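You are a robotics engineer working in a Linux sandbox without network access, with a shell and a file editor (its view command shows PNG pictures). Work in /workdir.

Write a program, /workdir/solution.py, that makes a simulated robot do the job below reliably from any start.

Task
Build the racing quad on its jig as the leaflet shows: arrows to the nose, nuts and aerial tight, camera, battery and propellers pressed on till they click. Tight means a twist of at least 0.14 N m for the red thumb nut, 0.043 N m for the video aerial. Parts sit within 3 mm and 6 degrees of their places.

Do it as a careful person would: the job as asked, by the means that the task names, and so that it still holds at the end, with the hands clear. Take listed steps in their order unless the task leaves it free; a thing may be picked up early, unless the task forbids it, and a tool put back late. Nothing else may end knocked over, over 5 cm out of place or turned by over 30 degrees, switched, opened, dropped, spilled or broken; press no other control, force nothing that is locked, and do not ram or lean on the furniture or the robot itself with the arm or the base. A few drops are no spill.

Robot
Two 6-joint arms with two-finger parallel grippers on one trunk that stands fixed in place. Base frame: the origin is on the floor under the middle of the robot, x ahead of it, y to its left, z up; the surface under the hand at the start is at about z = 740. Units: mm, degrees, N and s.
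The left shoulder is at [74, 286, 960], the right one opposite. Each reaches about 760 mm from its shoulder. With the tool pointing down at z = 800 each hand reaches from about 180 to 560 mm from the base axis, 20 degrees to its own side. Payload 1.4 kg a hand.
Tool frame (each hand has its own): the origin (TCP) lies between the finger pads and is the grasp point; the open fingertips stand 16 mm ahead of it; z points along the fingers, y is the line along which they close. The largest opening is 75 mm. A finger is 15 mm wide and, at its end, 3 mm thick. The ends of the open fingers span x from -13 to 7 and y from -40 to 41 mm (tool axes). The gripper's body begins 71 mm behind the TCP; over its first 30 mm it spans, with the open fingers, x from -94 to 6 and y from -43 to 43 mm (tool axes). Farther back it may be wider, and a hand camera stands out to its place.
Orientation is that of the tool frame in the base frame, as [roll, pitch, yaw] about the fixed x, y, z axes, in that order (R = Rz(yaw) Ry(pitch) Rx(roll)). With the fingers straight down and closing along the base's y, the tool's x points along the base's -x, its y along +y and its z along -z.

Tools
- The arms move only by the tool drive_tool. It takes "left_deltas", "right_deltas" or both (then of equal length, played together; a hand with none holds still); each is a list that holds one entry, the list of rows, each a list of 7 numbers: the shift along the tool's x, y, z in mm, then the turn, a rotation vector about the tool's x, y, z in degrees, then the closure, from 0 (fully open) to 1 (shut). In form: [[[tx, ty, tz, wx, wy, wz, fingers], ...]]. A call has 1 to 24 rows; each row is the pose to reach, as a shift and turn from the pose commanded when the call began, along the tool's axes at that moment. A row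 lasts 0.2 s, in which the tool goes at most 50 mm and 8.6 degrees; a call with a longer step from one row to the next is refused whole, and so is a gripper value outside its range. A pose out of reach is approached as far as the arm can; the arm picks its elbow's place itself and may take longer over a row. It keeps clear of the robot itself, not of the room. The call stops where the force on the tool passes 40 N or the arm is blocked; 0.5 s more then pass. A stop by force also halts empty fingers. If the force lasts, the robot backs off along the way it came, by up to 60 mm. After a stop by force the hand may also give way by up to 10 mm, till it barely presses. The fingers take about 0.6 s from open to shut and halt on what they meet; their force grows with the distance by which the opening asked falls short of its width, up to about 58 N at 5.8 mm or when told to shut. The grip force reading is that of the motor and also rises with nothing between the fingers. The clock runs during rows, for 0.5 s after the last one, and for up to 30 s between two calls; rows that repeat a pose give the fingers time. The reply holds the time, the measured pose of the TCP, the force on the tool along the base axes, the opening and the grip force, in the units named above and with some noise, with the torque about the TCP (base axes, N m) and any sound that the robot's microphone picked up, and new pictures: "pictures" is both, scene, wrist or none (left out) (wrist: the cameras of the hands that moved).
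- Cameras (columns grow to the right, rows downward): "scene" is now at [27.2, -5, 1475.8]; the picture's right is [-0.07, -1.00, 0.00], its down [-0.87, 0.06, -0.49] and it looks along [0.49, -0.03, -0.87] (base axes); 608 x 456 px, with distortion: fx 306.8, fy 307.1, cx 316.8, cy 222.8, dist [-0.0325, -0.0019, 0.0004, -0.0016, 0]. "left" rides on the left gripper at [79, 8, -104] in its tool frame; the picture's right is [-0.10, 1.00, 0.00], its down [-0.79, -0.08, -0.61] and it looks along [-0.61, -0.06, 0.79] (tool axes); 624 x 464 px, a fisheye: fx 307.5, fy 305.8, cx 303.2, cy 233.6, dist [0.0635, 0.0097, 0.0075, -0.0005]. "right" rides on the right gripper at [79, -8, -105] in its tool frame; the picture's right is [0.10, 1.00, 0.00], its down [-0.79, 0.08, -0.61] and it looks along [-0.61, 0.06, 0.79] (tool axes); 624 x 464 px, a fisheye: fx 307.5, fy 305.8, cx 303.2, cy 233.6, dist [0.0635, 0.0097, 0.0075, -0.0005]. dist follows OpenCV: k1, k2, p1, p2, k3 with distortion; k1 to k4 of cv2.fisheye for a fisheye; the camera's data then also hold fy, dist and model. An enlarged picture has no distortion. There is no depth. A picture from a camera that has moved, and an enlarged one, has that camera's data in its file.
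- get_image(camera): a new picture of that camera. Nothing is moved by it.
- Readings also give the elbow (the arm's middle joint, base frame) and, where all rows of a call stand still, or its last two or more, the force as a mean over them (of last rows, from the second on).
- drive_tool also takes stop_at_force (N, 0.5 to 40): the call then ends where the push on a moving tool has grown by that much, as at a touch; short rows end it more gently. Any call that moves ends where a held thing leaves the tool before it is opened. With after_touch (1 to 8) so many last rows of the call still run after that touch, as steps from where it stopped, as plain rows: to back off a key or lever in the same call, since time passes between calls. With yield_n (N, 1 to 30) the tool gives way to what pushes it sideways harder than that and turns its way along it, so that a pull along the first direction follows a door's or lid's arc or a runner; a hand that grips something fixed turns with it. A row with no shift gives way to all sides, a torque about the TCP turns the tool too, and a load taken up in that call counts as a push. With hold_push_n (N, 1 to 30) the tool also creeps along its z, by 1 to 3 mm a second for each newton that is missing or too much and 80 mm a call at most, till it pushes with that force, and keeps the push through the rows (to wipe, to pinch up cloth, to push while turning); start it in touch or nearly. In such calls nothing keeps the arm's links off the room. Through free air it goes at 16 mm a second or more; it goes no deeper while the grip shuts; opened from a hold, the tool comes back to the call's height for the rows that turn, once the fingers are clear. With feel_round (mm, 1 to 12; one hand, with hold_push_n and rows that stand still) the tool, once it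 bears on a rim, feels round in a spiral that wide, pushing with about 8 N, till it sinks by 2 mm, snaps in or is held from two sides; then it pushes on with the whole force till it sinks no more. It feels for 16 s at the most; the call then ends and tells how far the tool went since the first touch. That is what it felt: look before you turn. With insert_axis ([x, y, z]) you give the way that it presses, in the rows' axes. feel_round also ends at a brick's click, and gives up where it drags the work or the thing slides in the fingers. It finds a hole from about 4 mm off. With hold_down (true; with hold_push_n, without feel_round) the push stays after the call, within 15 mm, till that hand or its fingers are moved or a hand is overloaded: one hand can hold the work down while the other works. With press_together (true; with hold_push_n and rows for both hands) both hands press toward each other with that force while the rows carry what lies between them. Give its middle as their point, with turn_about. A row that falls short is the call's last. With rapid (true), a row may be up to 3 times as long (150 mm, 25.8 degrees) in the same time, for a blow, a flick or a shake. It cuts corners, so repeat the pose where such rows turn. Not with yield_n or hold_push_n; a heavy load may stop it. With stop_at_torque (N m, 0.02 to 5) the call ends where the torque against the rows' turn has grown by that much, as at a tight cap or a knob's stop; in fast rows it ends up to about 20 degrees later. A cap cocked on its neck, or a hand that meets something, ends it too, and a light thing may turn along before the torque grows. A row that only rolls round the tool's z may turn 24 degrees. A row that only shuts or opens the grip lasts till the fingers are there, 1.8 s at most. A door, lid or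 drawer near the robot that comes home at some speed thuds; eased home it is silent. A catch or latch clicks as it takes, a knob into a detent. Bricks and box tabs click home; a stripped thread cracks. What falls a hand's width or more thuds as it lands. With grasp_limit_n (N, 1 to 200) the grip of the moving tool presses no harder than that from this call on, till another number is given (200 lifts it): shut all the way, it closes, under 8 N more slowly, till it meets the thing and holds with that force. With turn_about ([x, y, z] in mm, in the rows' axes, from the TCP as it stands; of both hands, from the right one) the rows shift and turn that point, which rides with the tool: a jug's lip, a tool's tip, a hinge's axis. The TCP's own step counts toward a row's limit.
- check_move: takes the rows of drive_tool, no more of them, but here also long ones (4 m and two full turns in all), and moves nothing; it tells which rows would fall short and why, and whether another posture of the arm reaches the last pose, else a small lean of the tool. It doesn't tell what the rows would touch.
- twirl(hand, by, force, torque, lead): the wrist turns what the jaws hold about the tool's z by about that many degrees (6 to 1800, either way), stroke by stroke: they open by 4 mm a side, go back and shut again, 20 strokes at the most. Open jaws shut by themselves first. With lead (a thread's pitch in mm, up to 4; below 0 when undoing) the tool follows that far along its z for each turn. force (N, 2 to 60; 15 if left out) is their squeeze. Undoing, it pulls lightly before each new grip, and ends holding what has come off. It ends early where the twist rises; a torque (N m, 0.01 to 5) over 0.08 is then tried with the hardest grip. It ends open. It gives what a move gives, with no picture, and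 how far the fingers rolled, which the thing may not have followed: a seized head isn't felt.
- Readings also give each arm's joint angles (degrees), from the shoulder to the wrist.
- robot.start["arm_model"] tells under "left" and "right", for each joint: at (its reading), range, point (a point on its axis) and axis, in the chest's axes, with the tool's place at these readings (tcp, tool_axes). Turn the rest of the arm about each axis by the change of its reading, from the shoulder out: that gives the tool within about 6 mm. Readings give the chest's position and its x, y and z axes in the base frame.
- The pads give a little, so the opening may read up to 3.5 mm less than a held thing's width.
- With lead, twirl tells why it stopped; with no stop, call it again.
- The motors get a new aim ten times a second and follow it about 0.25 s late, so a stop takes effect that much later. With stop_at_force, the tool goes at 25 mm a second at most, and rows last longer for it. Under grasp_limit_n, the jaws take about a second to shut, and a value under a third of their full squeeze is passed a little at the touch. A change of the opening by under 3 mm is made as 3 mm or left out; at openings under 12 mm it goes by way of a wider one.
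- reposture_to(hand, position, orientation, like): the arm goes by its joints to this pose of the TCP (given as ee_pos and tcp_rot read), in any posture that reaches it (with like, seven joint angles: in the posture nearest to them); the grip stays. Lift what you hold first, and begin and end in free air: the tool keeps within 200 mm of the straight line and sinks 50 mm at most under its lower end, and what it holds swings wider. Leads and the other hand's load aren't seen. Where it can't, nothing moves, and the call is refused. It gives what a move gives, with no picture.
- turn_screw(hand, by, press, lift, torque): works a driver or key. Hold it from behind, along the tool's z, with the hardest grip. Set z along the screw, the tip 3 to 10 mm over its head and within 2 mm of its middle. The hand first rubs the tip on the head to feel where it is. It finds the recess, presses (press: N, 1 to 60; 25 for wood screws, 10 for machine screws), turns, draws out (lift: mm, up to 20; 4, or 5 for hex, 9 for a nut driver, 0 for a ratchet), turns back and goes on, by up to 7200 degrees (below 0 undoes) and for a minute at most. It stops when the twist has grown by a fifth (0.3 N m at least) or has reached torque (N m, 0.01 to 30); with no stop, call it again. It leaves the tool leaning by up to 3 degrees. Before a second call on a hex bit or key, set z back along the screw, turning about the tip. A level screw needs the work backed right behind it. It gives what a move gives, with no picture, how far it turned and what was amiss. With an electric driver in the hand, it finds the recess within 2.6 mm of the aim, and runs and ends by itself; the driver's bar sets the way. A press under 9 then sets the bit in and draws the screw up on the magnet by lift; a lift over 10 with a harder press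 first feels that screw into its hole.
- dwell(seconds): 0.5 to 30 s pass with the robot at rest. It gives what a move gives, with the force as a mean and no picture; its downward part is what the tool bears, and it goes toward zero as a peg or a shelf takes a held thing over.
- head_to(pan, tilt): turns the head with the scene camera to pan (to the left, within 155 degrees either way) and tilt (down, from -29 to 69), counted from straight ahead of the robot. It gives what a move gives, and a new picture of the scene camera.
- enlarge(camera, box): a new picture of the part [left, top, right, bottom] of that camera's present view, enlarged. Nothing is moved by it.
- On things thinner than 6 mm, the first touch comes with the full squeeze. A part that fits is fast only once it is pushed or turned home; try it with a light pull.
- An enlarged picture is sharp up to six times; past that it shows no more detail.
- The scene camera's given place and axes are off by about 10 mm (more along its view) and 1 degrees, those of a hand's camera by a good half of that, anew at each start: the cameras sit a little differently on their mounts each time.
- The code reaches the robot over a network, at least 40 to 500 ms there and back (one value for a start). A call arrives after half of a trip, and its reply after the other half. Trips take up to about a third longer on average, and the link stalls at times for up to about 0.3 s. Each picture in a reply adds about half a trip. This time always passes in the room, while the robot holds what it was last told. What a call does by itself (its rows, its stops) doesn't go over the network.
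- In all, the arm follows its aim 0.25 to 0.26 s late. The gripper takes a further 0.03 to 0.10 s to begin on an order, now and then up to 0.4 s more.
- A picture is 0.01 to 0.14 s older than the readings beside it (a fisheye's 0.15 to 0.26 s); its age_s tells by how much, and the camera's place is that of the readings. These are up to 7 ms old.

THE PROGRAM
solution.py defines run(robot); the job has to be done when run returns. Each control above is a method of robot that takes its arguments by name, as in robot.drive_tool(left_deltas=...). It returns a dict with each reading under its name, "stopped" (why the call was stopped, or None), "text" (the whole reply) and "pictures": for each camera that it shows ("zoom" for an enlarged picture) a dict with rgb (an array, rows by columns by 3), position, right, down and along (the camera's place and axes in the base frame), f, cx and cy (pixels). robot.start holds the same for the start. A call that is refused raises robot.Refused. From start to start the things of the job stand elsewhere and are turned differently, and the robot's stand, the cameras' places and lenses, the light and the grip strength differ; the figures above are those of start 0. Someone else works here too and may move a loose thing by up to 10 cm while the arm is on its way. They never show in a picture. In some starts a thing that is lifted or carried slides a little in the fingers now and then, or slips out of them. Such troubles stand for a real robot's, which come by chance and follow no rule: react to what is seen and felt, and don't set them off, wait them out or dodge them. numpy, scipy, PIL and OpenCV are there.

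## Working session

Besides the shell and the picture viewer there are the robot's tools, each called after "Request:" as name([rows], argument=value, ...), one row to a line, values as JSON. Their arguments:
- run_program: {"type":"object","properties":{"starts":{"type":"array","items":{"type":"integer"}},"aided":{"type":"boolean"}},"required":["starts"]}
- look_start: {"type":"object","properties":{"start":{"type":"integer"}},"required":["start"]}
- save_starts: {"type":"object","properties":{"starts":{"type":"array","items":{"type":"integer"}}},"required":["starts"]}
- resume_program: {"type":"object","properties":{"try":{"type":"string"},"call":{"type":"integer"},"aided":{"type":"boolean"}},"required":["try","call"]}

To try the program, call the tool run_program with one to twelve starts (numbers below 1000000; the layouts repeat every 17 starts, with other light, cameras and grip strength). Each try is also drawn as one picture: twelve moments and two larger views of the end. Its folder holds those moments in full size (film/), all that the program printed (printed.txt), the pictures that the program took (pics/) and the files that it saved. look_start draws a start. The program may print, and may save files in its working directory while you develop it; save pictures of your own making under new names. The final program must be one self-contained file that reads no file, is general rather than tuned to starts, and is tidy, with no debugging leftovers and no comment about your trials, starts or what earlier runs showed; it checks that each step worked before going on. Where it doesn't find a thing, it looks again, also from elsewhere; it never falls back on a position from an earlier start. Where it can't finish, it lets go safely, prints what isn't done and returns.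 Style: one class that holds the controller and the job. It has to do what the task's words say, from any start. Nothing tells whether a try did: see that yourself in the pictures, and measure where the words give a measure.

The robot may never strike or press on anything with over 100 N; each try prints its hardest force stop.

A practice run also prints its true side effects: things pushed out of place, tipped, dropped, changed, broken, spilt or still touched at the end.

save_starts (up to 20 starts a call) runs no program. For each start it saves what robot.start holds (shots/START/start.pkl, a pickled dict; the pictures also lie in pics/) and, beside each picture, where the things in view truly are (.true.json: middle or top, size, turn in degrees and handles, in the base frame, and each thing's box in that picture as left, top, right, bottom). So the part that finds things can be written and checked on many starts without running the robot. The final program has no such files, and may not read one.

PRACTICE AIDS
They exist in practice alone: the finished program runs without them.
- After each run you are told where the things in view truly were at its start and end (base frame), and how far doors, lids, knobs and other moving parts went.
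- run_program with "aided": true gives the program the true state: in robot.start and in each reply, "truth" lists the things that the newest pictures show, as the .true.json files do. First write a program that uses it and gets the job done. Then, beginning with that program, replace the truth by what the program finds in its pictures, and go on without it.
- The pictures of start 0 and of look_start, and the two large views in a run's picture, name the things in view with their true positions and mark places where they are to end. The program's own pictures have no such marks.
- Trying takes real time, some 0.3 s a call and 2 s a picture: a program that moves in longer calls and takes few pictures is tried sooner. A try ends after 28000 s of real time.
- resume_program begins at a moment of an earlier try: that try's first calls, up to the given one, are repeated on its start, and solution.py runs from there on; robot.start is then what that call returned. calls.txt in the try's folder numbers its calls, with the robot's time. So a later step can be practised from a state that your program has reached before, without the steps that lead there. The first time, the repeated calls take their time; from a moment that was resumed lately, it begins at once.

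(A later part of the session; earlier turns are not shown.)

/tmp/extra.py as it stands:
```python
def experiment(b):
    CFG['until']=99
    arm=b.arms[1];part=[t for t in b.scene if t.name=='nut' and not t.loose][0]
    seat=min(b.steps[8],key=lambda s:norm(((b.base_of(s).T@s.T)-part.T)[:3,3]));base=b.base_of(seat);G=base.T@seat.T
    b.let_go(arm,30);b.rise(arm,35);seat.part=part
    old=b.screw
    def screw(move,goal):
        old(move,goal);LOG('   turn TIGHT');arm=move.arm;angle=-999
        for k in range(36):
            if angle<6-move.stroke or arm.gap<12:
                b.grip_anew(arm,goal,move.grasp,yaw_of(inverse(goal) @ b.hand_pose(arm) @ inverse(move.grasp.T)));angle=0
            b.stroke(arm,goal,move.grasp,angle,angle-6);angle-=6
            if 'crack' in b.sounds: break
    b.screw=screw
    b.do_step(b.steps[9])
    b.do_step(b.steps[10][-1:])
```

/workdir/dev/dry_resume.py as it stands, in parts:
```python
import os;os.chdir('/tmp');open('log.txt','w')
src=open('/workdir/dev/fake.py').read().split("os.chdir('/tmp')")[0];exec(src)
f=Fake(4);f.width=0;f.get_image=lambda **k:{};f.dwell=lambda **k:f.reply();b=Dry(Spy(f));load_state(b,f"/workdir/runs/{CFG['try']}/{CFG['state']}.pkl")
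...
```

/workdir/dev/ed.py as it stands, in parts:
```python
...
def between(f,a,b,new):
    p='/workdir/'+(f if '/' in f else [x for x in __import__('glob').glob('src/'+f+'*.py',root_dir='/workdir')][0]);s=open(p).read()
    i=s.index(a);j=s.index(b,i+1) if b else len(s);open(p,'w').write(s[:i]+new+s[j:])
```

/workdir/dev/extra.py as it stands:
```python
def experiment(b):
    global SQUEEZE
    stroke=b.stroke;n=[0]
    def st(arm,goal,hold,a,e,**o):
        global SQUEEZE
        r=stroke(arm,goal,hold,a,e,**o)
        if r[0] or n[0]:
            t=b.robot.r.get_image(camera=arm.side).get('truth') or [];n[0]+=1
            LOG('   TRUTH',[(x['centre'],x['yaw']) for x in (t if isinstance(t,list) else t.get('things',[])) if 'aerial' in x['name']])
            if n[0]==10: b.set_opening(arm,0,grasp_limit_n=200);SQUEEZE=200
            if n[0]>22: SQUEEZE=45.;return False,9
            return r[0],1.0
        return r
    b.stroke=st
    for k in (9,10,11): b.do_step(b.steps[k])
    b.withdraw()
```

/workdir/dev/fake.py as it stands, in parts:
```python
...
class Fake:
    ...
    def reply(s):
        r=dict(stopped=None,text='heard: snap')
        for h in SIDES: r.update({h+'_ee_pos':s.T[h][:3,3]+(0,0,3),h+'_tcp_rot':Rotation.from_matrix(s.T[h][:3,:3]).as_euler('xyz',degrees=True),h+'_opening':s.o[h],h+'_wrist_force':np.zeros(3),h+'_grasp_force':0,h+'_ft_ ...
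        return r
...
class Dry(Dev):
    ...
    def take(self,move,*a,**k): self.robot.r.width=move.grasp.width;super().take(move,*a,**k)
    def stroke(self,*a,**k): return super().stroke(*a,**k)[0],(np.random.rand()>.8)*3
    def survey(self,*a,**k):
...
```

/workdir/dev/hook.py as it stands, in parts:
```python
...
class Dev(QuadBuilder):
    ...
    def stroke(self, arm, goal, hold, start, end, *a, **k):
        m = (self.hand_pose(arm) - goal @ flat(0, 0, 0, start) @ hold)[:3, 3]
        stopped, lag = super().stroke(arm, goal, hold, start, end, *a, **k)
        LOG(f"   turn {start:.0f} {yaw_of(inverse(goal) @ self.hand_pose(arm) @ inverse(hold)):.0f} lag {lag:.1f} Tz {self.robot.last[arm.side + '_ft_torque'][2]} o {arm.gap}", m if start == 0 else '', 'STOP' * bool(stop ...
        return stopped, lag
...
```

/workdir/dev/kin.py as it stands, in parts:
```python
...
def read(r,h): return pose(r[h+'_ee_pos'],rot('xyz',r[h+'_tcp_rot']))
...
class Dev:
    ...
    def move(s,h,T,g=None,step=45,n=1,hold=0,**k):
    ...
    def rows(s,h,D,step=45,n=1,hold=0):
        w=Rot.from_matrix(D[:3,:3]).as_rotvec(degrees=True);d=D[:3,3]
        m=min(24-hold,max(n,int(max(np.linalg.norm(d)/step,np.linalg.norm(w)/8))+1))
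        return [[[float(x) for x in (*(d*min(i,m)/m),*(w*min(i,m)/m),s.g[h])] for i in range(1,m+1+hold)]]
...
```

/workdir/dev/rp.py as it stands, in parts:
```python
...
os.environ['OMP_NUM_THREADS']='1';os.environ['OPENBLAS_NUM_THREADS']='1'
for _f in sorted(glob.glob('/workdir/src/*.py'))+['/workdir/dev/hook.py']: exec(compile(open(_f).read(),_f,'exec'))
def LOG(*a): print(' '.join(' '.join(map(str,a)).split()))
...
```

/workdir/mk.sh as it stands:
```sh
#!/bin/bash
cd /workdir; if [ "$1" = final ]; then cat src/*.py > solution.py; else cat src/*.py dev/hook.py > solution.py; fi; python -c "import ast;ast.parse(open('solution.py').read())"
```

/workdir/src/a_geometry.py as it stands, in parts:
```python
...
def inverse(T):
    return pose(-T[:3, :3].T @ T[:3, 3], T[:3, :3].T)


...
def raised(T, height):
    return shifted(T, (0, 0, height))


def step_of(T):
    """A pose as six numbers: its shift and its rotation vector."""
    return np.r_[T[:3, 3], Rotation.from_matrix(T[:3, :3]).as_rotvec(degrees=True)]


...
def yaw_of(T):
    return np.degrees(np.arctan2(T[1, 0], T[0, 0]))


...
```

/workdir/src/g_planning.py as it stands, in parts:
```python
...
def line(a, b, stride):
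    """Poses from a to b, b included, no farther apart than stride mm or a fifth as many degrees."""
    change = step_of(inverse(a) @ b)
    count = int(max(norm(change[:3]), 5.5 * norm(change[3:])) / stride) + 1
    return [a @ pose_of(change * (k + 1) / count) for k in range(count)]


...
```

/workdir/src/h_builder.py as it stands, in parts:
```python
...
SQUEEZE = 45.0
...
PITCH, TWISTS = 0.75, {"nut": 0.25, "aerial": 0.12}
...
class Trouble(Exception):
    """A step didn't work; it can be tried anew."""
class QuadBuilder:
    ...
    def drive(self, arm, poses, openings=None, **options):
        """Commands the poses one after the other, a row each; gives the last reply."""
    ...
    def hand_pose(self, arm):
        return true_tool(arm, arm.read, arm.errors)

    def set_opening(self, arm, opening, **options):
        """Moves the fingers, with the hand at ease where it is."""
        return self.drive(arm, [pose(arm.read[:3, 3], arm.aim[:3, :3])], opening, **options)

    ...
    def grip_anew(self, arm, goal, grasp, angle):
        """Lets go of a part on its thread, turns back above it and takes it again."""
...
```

```bash
cd /workdir; ./ed <<'E'
sub('h_','''PITCH, TWISTS = 0.75, {"nut": 0.25, "aerial": 0.12}
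WRIST_STIFFNESS = 0.13
''','''PITCH, TWISTS = 0.75, {"nut": 0.2, "aerial": 0.12}
''','CLICK_FORCES = (18, 26, 33)','CLICK_FORCES = (22, 30, 37)','SQUEEZE = 45.0','SQUEEZE, FULL_SQUEEZE = 45.0, 200.0',
'''        """Turns the part clockwise; tells if that was stopped, and else how many degrees the hand stays behind."""''','''        """Turns the part clockwise; tells if that was stopped, and the twist that is read at the end."""''',
'''        stopped = self.drive(arm, line(arm.aim, rows[0], 40) + rows[1:] + rows[-1:], **options)["stopped"]
        return stopped, step_of(arm.read @ inverse(arm.aim))[5]
''','''        reply = self.drive(arm, line(arm.aim, rows[0], 40) + rows[1:] + rows[-1:], **options)
        return reply["stopped"], reply[arm.side + "_ft_torque"][2]
''','''                break
        self.set_opening(arm, 0, grasp_limit_n=SQUEEZE)

''','''                break
        self.set_opening(arm, 0, grasp_limit_n=FULL_SQUEEZE)

''')
between('h_','    def screw(','    # ------------------------------------------------------------ planning','''    def screw(self, move, goal, height):
        """Turns the part down its thread, stroke by stroke, and in small steps once it bites, till two readings show it tight."""
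        arm, part, grasp, wanted = move.arm, move.part, move.grasp, TWISTS[move.part.name]
        hold, angle, turned, careful, idle, twists = inverse(arm.grip), 0.0, 0.0, False, [], [0.0]
        arm.held = None
        while turned < 9 * 360:
            place = raised(goal, max(0.0, height - PITCH * turned / 360))
            if angle < 6 - move.stroke or arm.gap < grasp.width - 5:
                self.grip_anew(arm, place, grasp, angle)
                hold, angle = grasp.T, 0.0
            end = max(angle - 8 if careful else -180, -move.stroke)
            stopped, twist = self.stroke(arm, place, hold, angle, end, **({} if careful else {"stop_at_torque": 0.5 * wanted}))
            if stopped:
                end = yaw_of(inverse(goal) @ self.hand_pose(arm) @ inverse(hold))
            elif angle - end > 30:
                idle.append(twist)
            twists.append(0.0 if stopped else twist - np.median(idle or 0.02))
            if np.mean(sorted(twists[-12:])[-2:]) > wanted:
                return
            angle, turned, careful = end, turned + angle - end, stopped or twists[-1] > 0.35 * wanted
        raise Trouble(f"the {part.name} did not get tight")

''')
E
python - <<'E'
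s=open('/workdir/dev/hook.py').read()
s=s.replace("lag {lag:.1f} Tz {self","lag {step_of(arm.read @ inverse(arm.aim))[5]:.1f} Tz {self")
open('/workdir/dev/hook.py','w').write(s)
s=open('/workdir/dev/fake.py').read()
s=s.replace("(np.random.rand()>.8)*3","(np.random.rand()>.7)*3")
open('/workdir/dev/fake.py','w').write(s)
E
: > dev/extra.py; echo '{}' > dev/cfg.json; ./mk.sh; cat src/f_finding.py src/c_robot.py
```

```text
# ---------------------------------------------------------------- finding things by their colours

PALETTE = np.array([TABLE_BLUE, WOOD, GREY, BLACK, ORANGE, RED, BLUE, YELLOW, GREEN, PURPLE, TEAL, WHITE, SLATE], float)
SHADES = tone([PALETTE, np.vstack([0.9 * PALETTE[0], 0.6 * PALETTE[1:]])]).reshape(-1, 3) * (0.55, 1, 1)
TABLE, TAKEN, PALE = 0, len(PALETTE), [2, 11, 12]

# What it counts to see one label (column) where another (row) is expected.
CREDIT = np.eye(TAKEN, TAKEN + 1)
CREDIT[:, TABLE], CREDIT[:, TAKEN] = -1, 0.1
CREDIT[np.ix_(PALE, PALE)] = 0.4 + 0.6 * np.eye(3)
CREDIT[PALE, TABLE] = -0.5
CREDIT[1, 3:5] = 0.4  # the plates may cover the wood

# Each kind's number, its chief colour, the turn after which it looks the same, the heights it may
# stand on, and the attitudes (roll, pitch) in which it may rest besides upright.
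ON_ITS_SIDES, UPSIDE_DOWN = [(90, 0), (-90, 0)], [(180, 0)]
KINDS = {name: Record(count=count, colour=colour, period=period, heights=heights, attitudes=attitudes)
         for name, count, colour, period, heights, attitudes in [
    ("jig", 1, WOOD, 360, [0], []), ("tray", 1, WOOD, 180, [0], []), ("rack", 1, WOOD, 180, [0], []),
    ("top plate", 1, BLACK, 180, [0, 14], []), ("bottom plate", 1, BLACK, 360, [0, 14], []),
    ("green arm", 2, GREEN, 360, [0], []), ("purple arm", 2, PURPLE, 360, [0], []),
    ("red board", 1, RED, 360, [0], []), ("blue board", 1, BLUE, 360, [0], []), ("yellow board", 1, YELLOW, 360, [0], []),
    ("green propeller", 2, GREEN, 180, [0], []), ("purple propeller", 2, PURPLE, 180, [0], []),
    ("battery", 1, WHITE, 360, [0], []), ("aerial", 1, TEAL, 0, [0, 6], [(86.7, 0)]),
    ("nut", 2, RED, 0, [0], [(90, 0), (180, 0), (57, 0)]),
    ("camera", 1, WHITE, 360, [0], ON_ITS_SIDES + UPSIDE_DOWN + [(0, -90)]), ("sleeve", 2, WHITE, 0, [0, 6], [(90, 0)])]}
WOODEN = ("jig", "tray", "rack")

# The turns about x and z after which a thing looks nearly the same.
TWINS = {"jig": [(0, 180)], "camera": [(180, 0)], "nut": [(180, 0)],
         **{f"{colour} board": [(0, 90), (0, 180), (0, 270)] for colour in ("red", "blue", "yellow")}}


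def nearest_colour(tones):
    nearness = (tones * (0.55, 1, 1)).astype(np.float32) @ SHADES.T.astype(np.float32) - dot(SHADES, SHADES).astype(np.float32) / 2
    return (nearness.argmax(-1) % len(PALETTE)).astype(np.uint8)


def table_tone(view):
    """The table's tone, taken from the bluest of the brighter pixels."""
    tones = view.tones[::4, ::4].reshape(-1, 3)
    tones = tones[tones[:, 0] > np.percentile(tones[:, 0], 60)]
    blueness = -tones[:, 1] - tones[:, 2]
    return np.median(tones[blueness > np.percentile(blueness, 90)], 0)


def label_colours(view, table, outline):
    """Names each pixel's colour.  The dull colours count only within the table's outline."""
    tones = view.tones - table + tone(TABLE_BLUE)
    view.labels = np.vstack([nearest_colour(rows) for rows in np.array_split(tones, 16)])
    rim = np.linspace(outline, np.roll(outline, 1, 0), 40).reshape(-1, 3)
    view.on_table = cv2.erode(inside(view, rim), np.ones((9, 9))) > 0
    view.on_table |= ~np.isin(view.labels, nearest_colour(tone([WHITE, GREY, BLACK, WOOD])))


def trimmed(mask, width):
    return cv2.morphologyEx(mask.astype(np.uint8), cv2.MORPH_OPEN, np.ones((width, width)))


def table_patch(view, table):
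    """A mask of the table's bare top."""
    difference = view.tones - table
    mask = trimmed((norm(difference[..., 1:]) < 0.13) & (difference[..., 0] > -0.65), 3)
    _, patches, stats, _ = cv2.connectedComponentsWithStats(mask)
    return patches == 1 + stats[1:, cv2.CC_STAT_AREA].argmax()


def outline_of(mask):
    hull = cv2.convexHull(cv2.findNonZero(mask.astype(np.uint8)))
    return cv2.approxPolyDP(hull, 2.0, True)[:, 0].astype(float)


def find_leaflet(view, patch, form):
    """The leaflet stands where the table's far rim runs straight across."""
    columns = np.nonzero(patch.any(0))[0][::4]
    rim = on_plane(view, np.c_[columns, patch.argmax(0)[columns]], TABLE_Z)
    level_with = np.abs(rim[:, :1] - rim[:, 0]) < 6
    T = pose(np.median(rim[level_with[level_with.sum(1).argmax()]], 0))
    leaflet = body("leaflet", form, T, lying(T))
    fit([view], [leaflet], [], 30)
    return leaflet


def long_edges(outline):
    """The long edges of an outline on the table, each as its middle and its outward normal."""
    for a, b in zip(outline, np.roll(outline, -1, 0)):
        normal = unit(np.cross(b - a, UP))
        if norm(b - a) > 300:
            yield (a + b) / 2, normal * np.sign(normal @ (a - outline.mean(0)))


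def inside(view, points):
    """A mask of the hull of some points in the picture."""
    uv = pixels(view, points[carry(inverse(view.T), points)[:, 2] > 20]).round().astype(np.int32)
    return cv2.fillConvexPoly(np.zeros_like(view.labels), cv2.convexHull(uv), 1) if len(uv) else np.zeros_like(view.labels)


def stitch(pictures):
    """One picture from enlargements of the same view."""
    f = max(p["f"] for p in pictures)
    starts = np.array([-np.array([p["cx"], p["cy"]]) / p["f"] for p in pictures])
    ends = starts + [(np.array(p["rgb"].shape[1::-1]) - 1) / p["f"] for p in pictures]
    width, height = ((ends.max(0) - starts.min(0)) * f).astype(int)
    rgb = np.zeros((height, width, 3), np.uint8)
    for p, start in zip(pictures, starts):
        warp = np.c_[np.eye(2) * f / p["f"], (start - starts.min(0)) * f]
        cv2.warpAffine(p["rgb"], warp, (width, height), rgb, cv2.INTER_LINEAR, cv2.BORDER_TRANSPARENT)
    return dict(pictures[0], rgb=rgb, f=f, cx=-starts[:, 0].min() * f, cy=-starts[:, 1].min() * f)


def silhouette(view, form, T, count):
    """Some pixels that the shape would cover, and their colour labels."""
    corners = pixels(view, carry(T, form.corners))
    low, high = corners.min(0), corners.max(0)
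    stride = max(1.0, np.sqrt(cv2.contourArea(cv2.convexHull(corners.astype(np.float32))) / count))
    uv = np.stack(np.meshgrid(*[np.arange(a + stride / 2, b, stride) for a, b in zip(low, high)]), -1).reshape(-1, 2)
    depth, colour, _ = cast(form, carry(inverse(T), view.T[:3, 3]), sight_lines(view, uv) @ T[:3, :3])
    return uv[np.isfinite(depth)], nearest_colour(tone(colour[np.isfinite(depth)]))


def agreement(view, uv, expected):
    """From -1 to 1: how well the picture shows the expected labels at these pixels."""
    column, row = np.moveaxis(np.clip(uv + 0.5, 0, view.size - 1).astype(int), -1, 0)
    return CREDIT[expected, view.labels[row, column]].mean(-1)


def take_pixels(view, thing):
    """Marks the pixels that a found thing explains."""
    for piece in thing.form.solids:
        own = view.labels == nearest_colour(tone(piece.colour)) if thing.name in WOODEN else True
        view.labels[(cv2.dilate(inside(view, carry(thing.T, piece.corners)), np.ones((3, 3))) > 0) & own] = TAKEN


def blobs(view, colour, form):
    """The boxes of the patches of a colour that are large enough to be a piece of the shape."""
    _, _, stats, centres = cv2.connectedComponentsWithStats(trimmed(view.on_table & (view.labels == nearest_colour(tone(colour))), 3))
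    scales = view.f / norm(on_plane(view, centres, TABLE_Z) - view.T[:3, 3])
    large = [k for k in 1 + np.argsort(-stats[1:, 4]) if stats[k, 4] > 0.05 * (form.radius * scales[k]) ** 2]
    return [(stats[k, :2], stats[k, :2] + stats[k, 2:4], scales[k]) for k in large[:8]]


def resting(form, attitude):
    """The shape's pose when it rests in an attitude at height 0, with its middle over the origin."""
    R = turn("xy", attitude)
    return pose((*-(R @ form.middle)[:2], -(form.corners @ R[2]).min()), R)


def guesses(view, form, kind, attitude):
    """Rough poses at which the shape's colours agree with the picture's, each with the height it stands on."""
    rest, found = resting(form, attitude), []
    level = carry(rest, form.middle)[2]
    for low, high, scale in blobs(view, kind.colour, form):
        margin = 0.3 * form.radius * scale
        stride = max(1.5 * scale, np.sqrt(np.prod(high - low + 2 * margin) / 900))
        spots = np.stack(np.meshgrid(*[np.arange(a - margin, b + margin, stride) for a, b in zip(low, high)]), -1).reshape(-1, 2)
        middle = on_plane(view, (low + high) / 2, TABLE_Z + level) - level * UP
        for yaw in np.arange(0, 360 if attitude[0] % 180 else kind.period or 1, 10 if form.radius > 40 else 15):
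            uv, expected = silhouette(view, form, flat(*middle, yaw) @ rest, 120)
            merit = agreement(view, uv + (spots - (low + high) / 2)[:, None], expected)
            found.append((merit.max(), spots[merit.argmax()], yaw))
    distinct = []
    for merit, spot, yaw in sorted(found, key=lambda guess: -guess[0]):
        alike = [abs(wrap(yaw - turned)) for other, turned in distinct if norm(spot - other) < form.radius * scale]
        if merit > 0.1 and len(alike) < 3 and min(alike, default=180) > 25:
            distinct.append((spot, yaw))
    return [(flat(*on_plane(view, spot, TABLE_Z + level + height) - level * UP, yaw) @ rest, height)
            for spot, yaw in distinct[:6] for height in kind.heights]


def heights_under(thing, scene):
    """How high above the table the other things are, under the points of a thing's foot."""
    foot = carry(thing.T, thing.form.edges[:, :3])
    foot = foot[foot[:, 2] < foot[:, 2].min() + 1.2]
    eye = foot.mean(0) + 20000 * UP
    rays = unit(foot - eye)
    return eye[2] + rays[:, 2] * trace([other for other in scene if other is not thing], eye, rays)[0] - TABLE_Z


def rate(view, thing):
    return thing.score + agreement(view, *silhouette(view, thing.form, thing.T, 600))


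def lying(T):
    """The spread of a pose that is free to slide and turn on a level surface."""
    return level_spread(T, 20, 0.2, 0.2, 20)


def leaning_poses(view, thing):
    """Poses that look much like the thing's, but with one side raised."""
    middle = carry(thing.prior, thing.form.middle)
    for lean in (0, 0), (10, 0), (-10, 0), (0, 7), (0, -7):
        raised_middle = on_plane(view, pixels(view, middle), middle[2] + thing.form.radius / 12)
        yield pose(raised_middle, thing.prior[:3, :3] @ turn("xy", lean)) @ pose(-thing.form.middle)


def find(view, name, form, scene, hints):
    """The likeliest thing of this kind in the picture, or None."""
    def rated(T, spread, handicap):
        thing = body(name, form, T, spread)
        thing.leaning = handicap > 0.05
        fit([view], [thing], scene, reach_for(view, thing, 3 + form.radius / 10), 200)
        thing.merit = thing.score + agreement(view, *silhouette(view, form, thing.T, 600)) - handicap
        return thing

    found = [rated(T, lying(T), 0) for kind, T in hints
             if kind == name and all(norm(T[:3, 3] - other.T[:3, 3]) > 5 for other in scene if other.name == name)]
    for attitude in [(0, 0)] + KINDS[name].attitudes:
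        for T, height in guesses(view, form, KINDS[name], attitude):
            under = heights_under(body(name, form, T), [b for b in scene if b.name in WOODEN])
            if abs(under.max() - height) < 3 or (height == 0 and np.median(under) < 1):
                found.append(rated(T, lying(T), 0.02 * any(attitude)))
    best = max(found, key=lambda thing: thing.merit, default=None)
    if best and best.score < 0.7 and name not in WOODEN:
        leaning = [rated(T, level_spread(T, 20, 4, 6, 20), 8 / form.radius) for T in leaning_poses(view, best)]
        best = max([best] + leaning, key=lambda thing: thing.merit)
    return best if best and best.merit > 0.75 and best.score > 0.3 else None


def best_twin(view, thing, scene):
    """Of the poses in which the thing looks much the same, takes the one whose edges show best; tells if that is a new one."""
    if thing.name not in TWINS:
        return False
    middle = pose(thing.form.middle)
    twins = [seek(view, body(thing.name, thing.form, thing.T @ middle @ pose(rotation=turn("xz", angles)) @ inverse(middle)),
                  [other for other in scene if other is not thing], level_spread(thing.T, 2, 0.3, 0.3, 2), 2)
             for angles in [(0, 0)] + TWINS[thing.name]]
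    best = max(twins, key=lambda twin: twin.score + 0.02 * (twin is twins[0]))
    if best is not twins[0]:
        settle(thing, best.T, thing.spread)
    return best is not twins[0]


def take_stock(view, forms, scene, kinds, hints):
    """Adds to the scene what the picture shows of these kinds and the scene lacks."""
    for name in kinds:
        while sum(thing.name == name for thing in scene) < KINDS[name].count:
            thing = find(view, name, forms[name], scene, hints)
            if thing is None:
                break
            scene.append(thing)
            take_pixels(view, thing)


# ---------------------------------------------------------------- the robot's hand

# A finger's sections in the tool frame: z, back x, inner y, and the thickness in front and behind.
FINGER = np.array([(16, -6.2, 0, 2.7, 2.2), (-9.3, -27.1, 0.2, 7.1, 7.1), (-40, -56, 2.5, 19.4, 17.7), (-56, -90, 3, 24, 24)])


def hand_shape(opening):
    """The fingers and their rail."""
    rings = [[(6, inner, z), (6, front, z), (x, back, z), (x, inner, z)] for z, x, inner, front, back in FINGER]
    form = shape([faceted((np.array(a + b) + (0, opening / 2, 0)) * (1, side, 1), BLACK, 0.8)
                  for a, b in zip(rings, rings[1:]) for side in (1, -1)] + [box(-90, 0, -43, 43, -80, -57, BLACK)])
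    form.edges = form.edges[form.edges[:, 2] > -33]
    return form
```

```bash
cd /workdir; grep -l -E "slipped|thud|dropped" runs/*/log.txt; for f in $(grep -l -E "slipped|thud|dropped" runs/*/log.txt); do echo == $f; grep -E -B4 -A2 "thud" $f | cut -c1-170 | head -40; done; for r in runs/0[12]*; do n=$(grep -c " pick " $r/log.txt 2>/dev/null); [ "$n" -gt 2 ] 2>/dev/null && echo -n "${r#runs/}:$n "; done
```

```text
runs/015_start0/log.txt
runs/015_start7/log.txt
runs/019_start0/log.txt
== runs/015_start0/log.txt
== runs/015_start7/log.txt
== runs/019_start0/log.txt
010_start0:3 010_start4:3 010_start7:3 013_start0:4 013_start12:7 013_start4:5 015_start12:12 015_start4:7 015_start7:13 019_start0:19 019_start12:8 019_start4:15 019_start7:14 023_start0:3 025_start0:3 028_start20:24 028_start21:30 028_start22:25 028_start23:20 
```

```bash
cd /workdir; for f in 015_start0 015_start7 019_start0; do echo == $f; grep -E -B5 -A2 "slipped" runs/$f/log.txt | cut -c1-190 | head -60; done; grep -c SLID runs/028*/log.txt; grep -h "heard" runs/*/log.txt | sed 's/.*heard/heard/' | sort | uniq -c
```

```text
== 015_start0
  39 drive r n1  [483.5  -7.8 834.2] F [ 0.  1. -1.] o 44.5 g 40.1  
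  40 drive r n17  [480.2  -8.4 820.4] F [-2. -3.  6.] o 44.4 g 39.6  
   miss [-4.3 -2.4  7.9] [-0.5  0.8 -0.4] r510
  41 LOOK f408 0.4s tip [-0.1 -1.8  0.   0.1  0.1  0. ] ji93 bopl16 grar92 puar80 blbo80 grpr56 ba100 grip [ 4.2  0.2  3.3 -0.4  3.9  0.5] SLID
  42 drive r n18  [490.4   0.1 810.2] F [ 3.  1. -1.] o 10.6 g 0.0 stopped in row 18 (right hand): the held thing left the tool; the commanded pose is now the measured one stopped in row 18 
TROUBLE the bottom plate slipped out of the fingers
  43 drive r n4  [489.7  -1.4 834.1] F [0. 0. 0.] o 0.0 g 42.9  
  44 drive r n17  [ 302.1 -344.1 1127.7] F [-0.  1. -1.] o 0.0 g 42.0  
== 015_start7
  310 drive r n3  [412.7 -39.  867.5] F [0. 0. 0.] o 10.4 g 41.8  
TROUBLE the sleeve did not go on
  311 drive r n3  [412.8 -39.3 895.6] F [ 2.  2. -1.] o 10.4 g 41.8  
  312 drive r n20  [263.7 -95.1 810.2] F [-0.  1.  0.] o 10.4 g 41.4  
  313 drive r n17  [264.2 -98.  804.1] F [-2. -1.  1.] o 0.0 g 7.8 stopped in row 5 (right hand): the held thing left the tool; the commanded pose is now the measured one stopped in row 5 (r
TROUBLE in recover the sleeve slipped out of the fingers
  314 drive r n3  [262.7 -98.8 832.2] F [-0.  0. -1.] o 0.0 g 7.6  
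  315 drive r n14  [ 299.8 -340.7 1123.4] F [ 0.  1. -0.] o 0.0 g 7.3  
== 019_start0
  47 drive l n15  [457.7 199.2 759.9] F [-0.  0.  0.] o 30.4 g 0.1  
   miss [-1.2  0.5 -0.2] [ 0.2 -0.4  0.1] r406
  48 LOOK f819 0.6s tip [ 0.2 -0.7 -0.2 -0.   0.   0.1] grar63 puar63 puar71
  49 drive l n1 grasp_lim=45.0 [458.6 199.6 762.6] F [ 0.  0. -0.] o 12.8 g 41.9  
  50 drive l n6  [456.8 199.8 802.3] F [-1.  1. -2.] o 0.0 g 15.8 stopped in row 6 (left hand): the held thing left the tool; the commanded pose is now the measured one stopped in row 6 (lef
TROUBLE the green arm slipped out of the fingers
  51 drive l n4  [455.1 199.3 831.2] F [-2.  1. -0.] o 0.0 g 15.3  
  52 drive l n20  [ 299.5  341.2 1125.1] F [0. 1. 0.] o 0.0 g 15.5  
--
  84 drive l n15  [506.1 208.1 764.7] F [-0. -1.  0.] o 40.9 g 0.0  
   miss [0.1 0.5 0.6] [-0.2 -0.2 -0.2] r452
  85 LOOK f814 0.4s tip [-0.1 -0.2 -0.6  0.  -0.   0. ] puar65 ba71 grar54
  86 drive l n1 grasp_lim=45.0 [506.  208.5 764.6] F [ 0. -0.  1.] o 23.9 g 21.5  
  87 drive l n5  [505.  208.9 800.9] F [-2.  0.  0.] o 0.0 g 40.2 stopped in row 5 (left hand): the held thing left the tool; the commanded pose is now the measured one stopped in row 5 (lef
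TROUBLE the purple arm slipped out of the fingers
  88 drive l n4  [503.4 210.6 829.9] F [-0. -1. -0.] o 0.0 g 40.2  
  89 drive l n21  [ 299.8  341.6 1127.7] F [-0. -1. -1.] o 0.0 g 39.9  
runs/028_start20/log.txt:8
runs/028_start21/log.txt:10
runs/028_start22/log.txt:17
runs/028_start23/log.txt:7
      6 heard: snap
      1 heard: snap stopped in row 10 (left hand): the force on the tool changed by as much as was asked; the commanded pose now lies on the row's line, as far along as the tool got
      6 heard: snap stopped in row 11 (left hand): the force on the tool changed by as much as was asked; the commanded pose now lies on the row's line, as far along as the tool got
      1 heard: snap stopped in row 11 (right hand): the force on the tool changed by as much as was asked; the commanded pose now lies on the row's line, as far along as the tool got
      5 heard: snap stopped in row 12 (left hand): the force on the tool changed by as much as was asked; the commanded pose now lies on the row's line, as far along as the tool got
      4 heard: snap stopped in row 12 (right hand): the force on the tool changed by as much as was asked; the commanded pose now lies on the row's line, as far along as the tool got
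      1 heard: snap stopped in row 13 (left hand): the force on the tool changed by as much as was asked; the commanded pose now lies on the row's line, as far along as the tool got
      2 heard: snap stopped in row 14 (left hand): the force on the tool changed by as much as was asked; the commanded pose now lies on the row's line, as far along as the tool got
      1 heard: snap stopped in row 16 (right hand): the force on the tool changed by as much as was asked; the commanded pose now lies on the row's line, as far along as the tool got
      3 heard: snap stopped in row 18 (left hand): the force on the tool changed by as much as was asked; the commanded pose now lies on the row's line, as far along as the tool got
      1 heard: snap stopped in row 4 (left hand): the force on the tool changed by as much as was asked; the commanded pose now lies on the row's line, as far along as the tool got
      1 heard: snap stopped in row 5 (left hand): the force on the tool changed by as much as was asked; the commanded pose now lies on the row's line, as far along as the tool got
      1 heard: snap stopped in row 7 (left hand): the force on the tool changed by as much as was asked; the commanded pose now lies on the row's line, as far along as the tool got
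      1 heard: snap stopped in row 8 (left hand): the force on the tool changed by as much as was asked; the commanded pose now lies on the row's line, as far along as the tool got
      1 heard: snap stopped in row 9 (left hand): the force on the tool changed by as much as was asked; the commanded pose now lies on the row's line, as far along as the tool got
```

```bash
cd /workdir; cp -r src old/src_1200; sed -n 1,162p src/b_solids.py | grep -n -A32 -E "^def (shape|cast)\(" | cut -d- -f2- | cut -c1-170
```

```text
105:def shape(solids, holes=()):
    """Joins solids; a hole is (x, y, radius, foot z, top z)."""
    faces = np.tile([0, 0, 0, -1.0], (len(solids), max(len(s.faces) for s in solids), 1))
    for k, s in enumerate(solids):
        faces[k, :len(s.faces)] = s.faces
    edges = [s.edges for s in solids]
    for x, y, radius, z0, z1 in holes:
        edges += [rim(x, y, radius, z1, (-1, 0), (0, 1)), rim(x, y, radius, z0, (-1, 0), (0, -1))]
    middles = np.array([(s.corners.min(0) + s.corners.max(0)) / 2 for s in solids])
    radii = np.array([norm(s.corners - m).max() for s, m in zip(solids, middles)])
    corners = np.vstack([s.corners for s in solids])
    middle = (corners.min(0) + corners.max(0)) / 2
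    return Record(solids=solids, faces=faces, colours=np.array([s.colour for s in solids], float), holes=holes,
                  edges=np.vstack(edges), middles=middles, radii=radii, corners=corners, middle=middle,
                  radius=norm(corners - middle).max(), centre=np.average(middles, 0, [s.volume for s in solids]))


122:def cast(form, eye, rays):
    """How far each ray from the eye goes till it meets the shape, and the colour and normal there."""
    depth, colour, normal = np.full(len(rays), np.inf), np.zeros((len(rays), 3)), np.zeros((len(rays), 3))
    offsets = form.middles - eye
    ray, piece = np.nonzero(dot(offsets, offsets) - (rays @ offsets.T) ** 2 < form.radii ** 2)
    if not len(ray):
        return depth, colour, normal
    faces, ways = form.faces[piece], rays[ray]
    rate = np.einsum("nkj,nj->nk", faces[..., :3], ways)
    rate[rate == 0] = 1e-12
    crossing = -(form.faces[..., :3] @ eye + form.faces[..., 3])[piece] / rate
    entries = np.where(rate < 0, crossing, -np.inf)
    face = entries.argmax(1)
    enter, leave = entries.max(1), np.where(rate > 0, crossing, np.inf).min(1)
    normals = faces[np.arange(len(ray)), face, :3]
    for x, y, radius, _, _ in form.holes:
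        start = eye[:2] - (x, y)
        inside = norm(start + ways[:, :2] * np.maximum(enter, 0)[:, None]) < radius
        a, b = dot(ways[inside, :2], ways[inside, :2]) + 1e-12, ways[inside, :2] @ start
        enter[inside] = (np.sqrt(np.maximum(b * b - a * (start @ start - radius ** 2), 0)) - b) / a
        normals[inside] = -UP
    hits = np.nonzero((enter < leave) & (enter > 0))[0]
    hits = hits[np.argsort(-enter[hits])]
    depth[ray[hits]], colour[ray[hits]], normal[ray[hits]] = enter[hits], form.colours[piece[hits]], normals[hits]
    return depth, colour, normal


def edge_points(form, eye):
    """Where the shape's edges show from the eye: points, tangents, and which of them are outlines."""
    centre, tangent, outward = form.edges[:, :3], form.edges[:, 3:6], form.edges[:, 6:9]
    radius, reach, side = form.edges[:, 9:].T
    sight = unit(centre - eye)
    across = unit(np.cross(tangent, sight))
```

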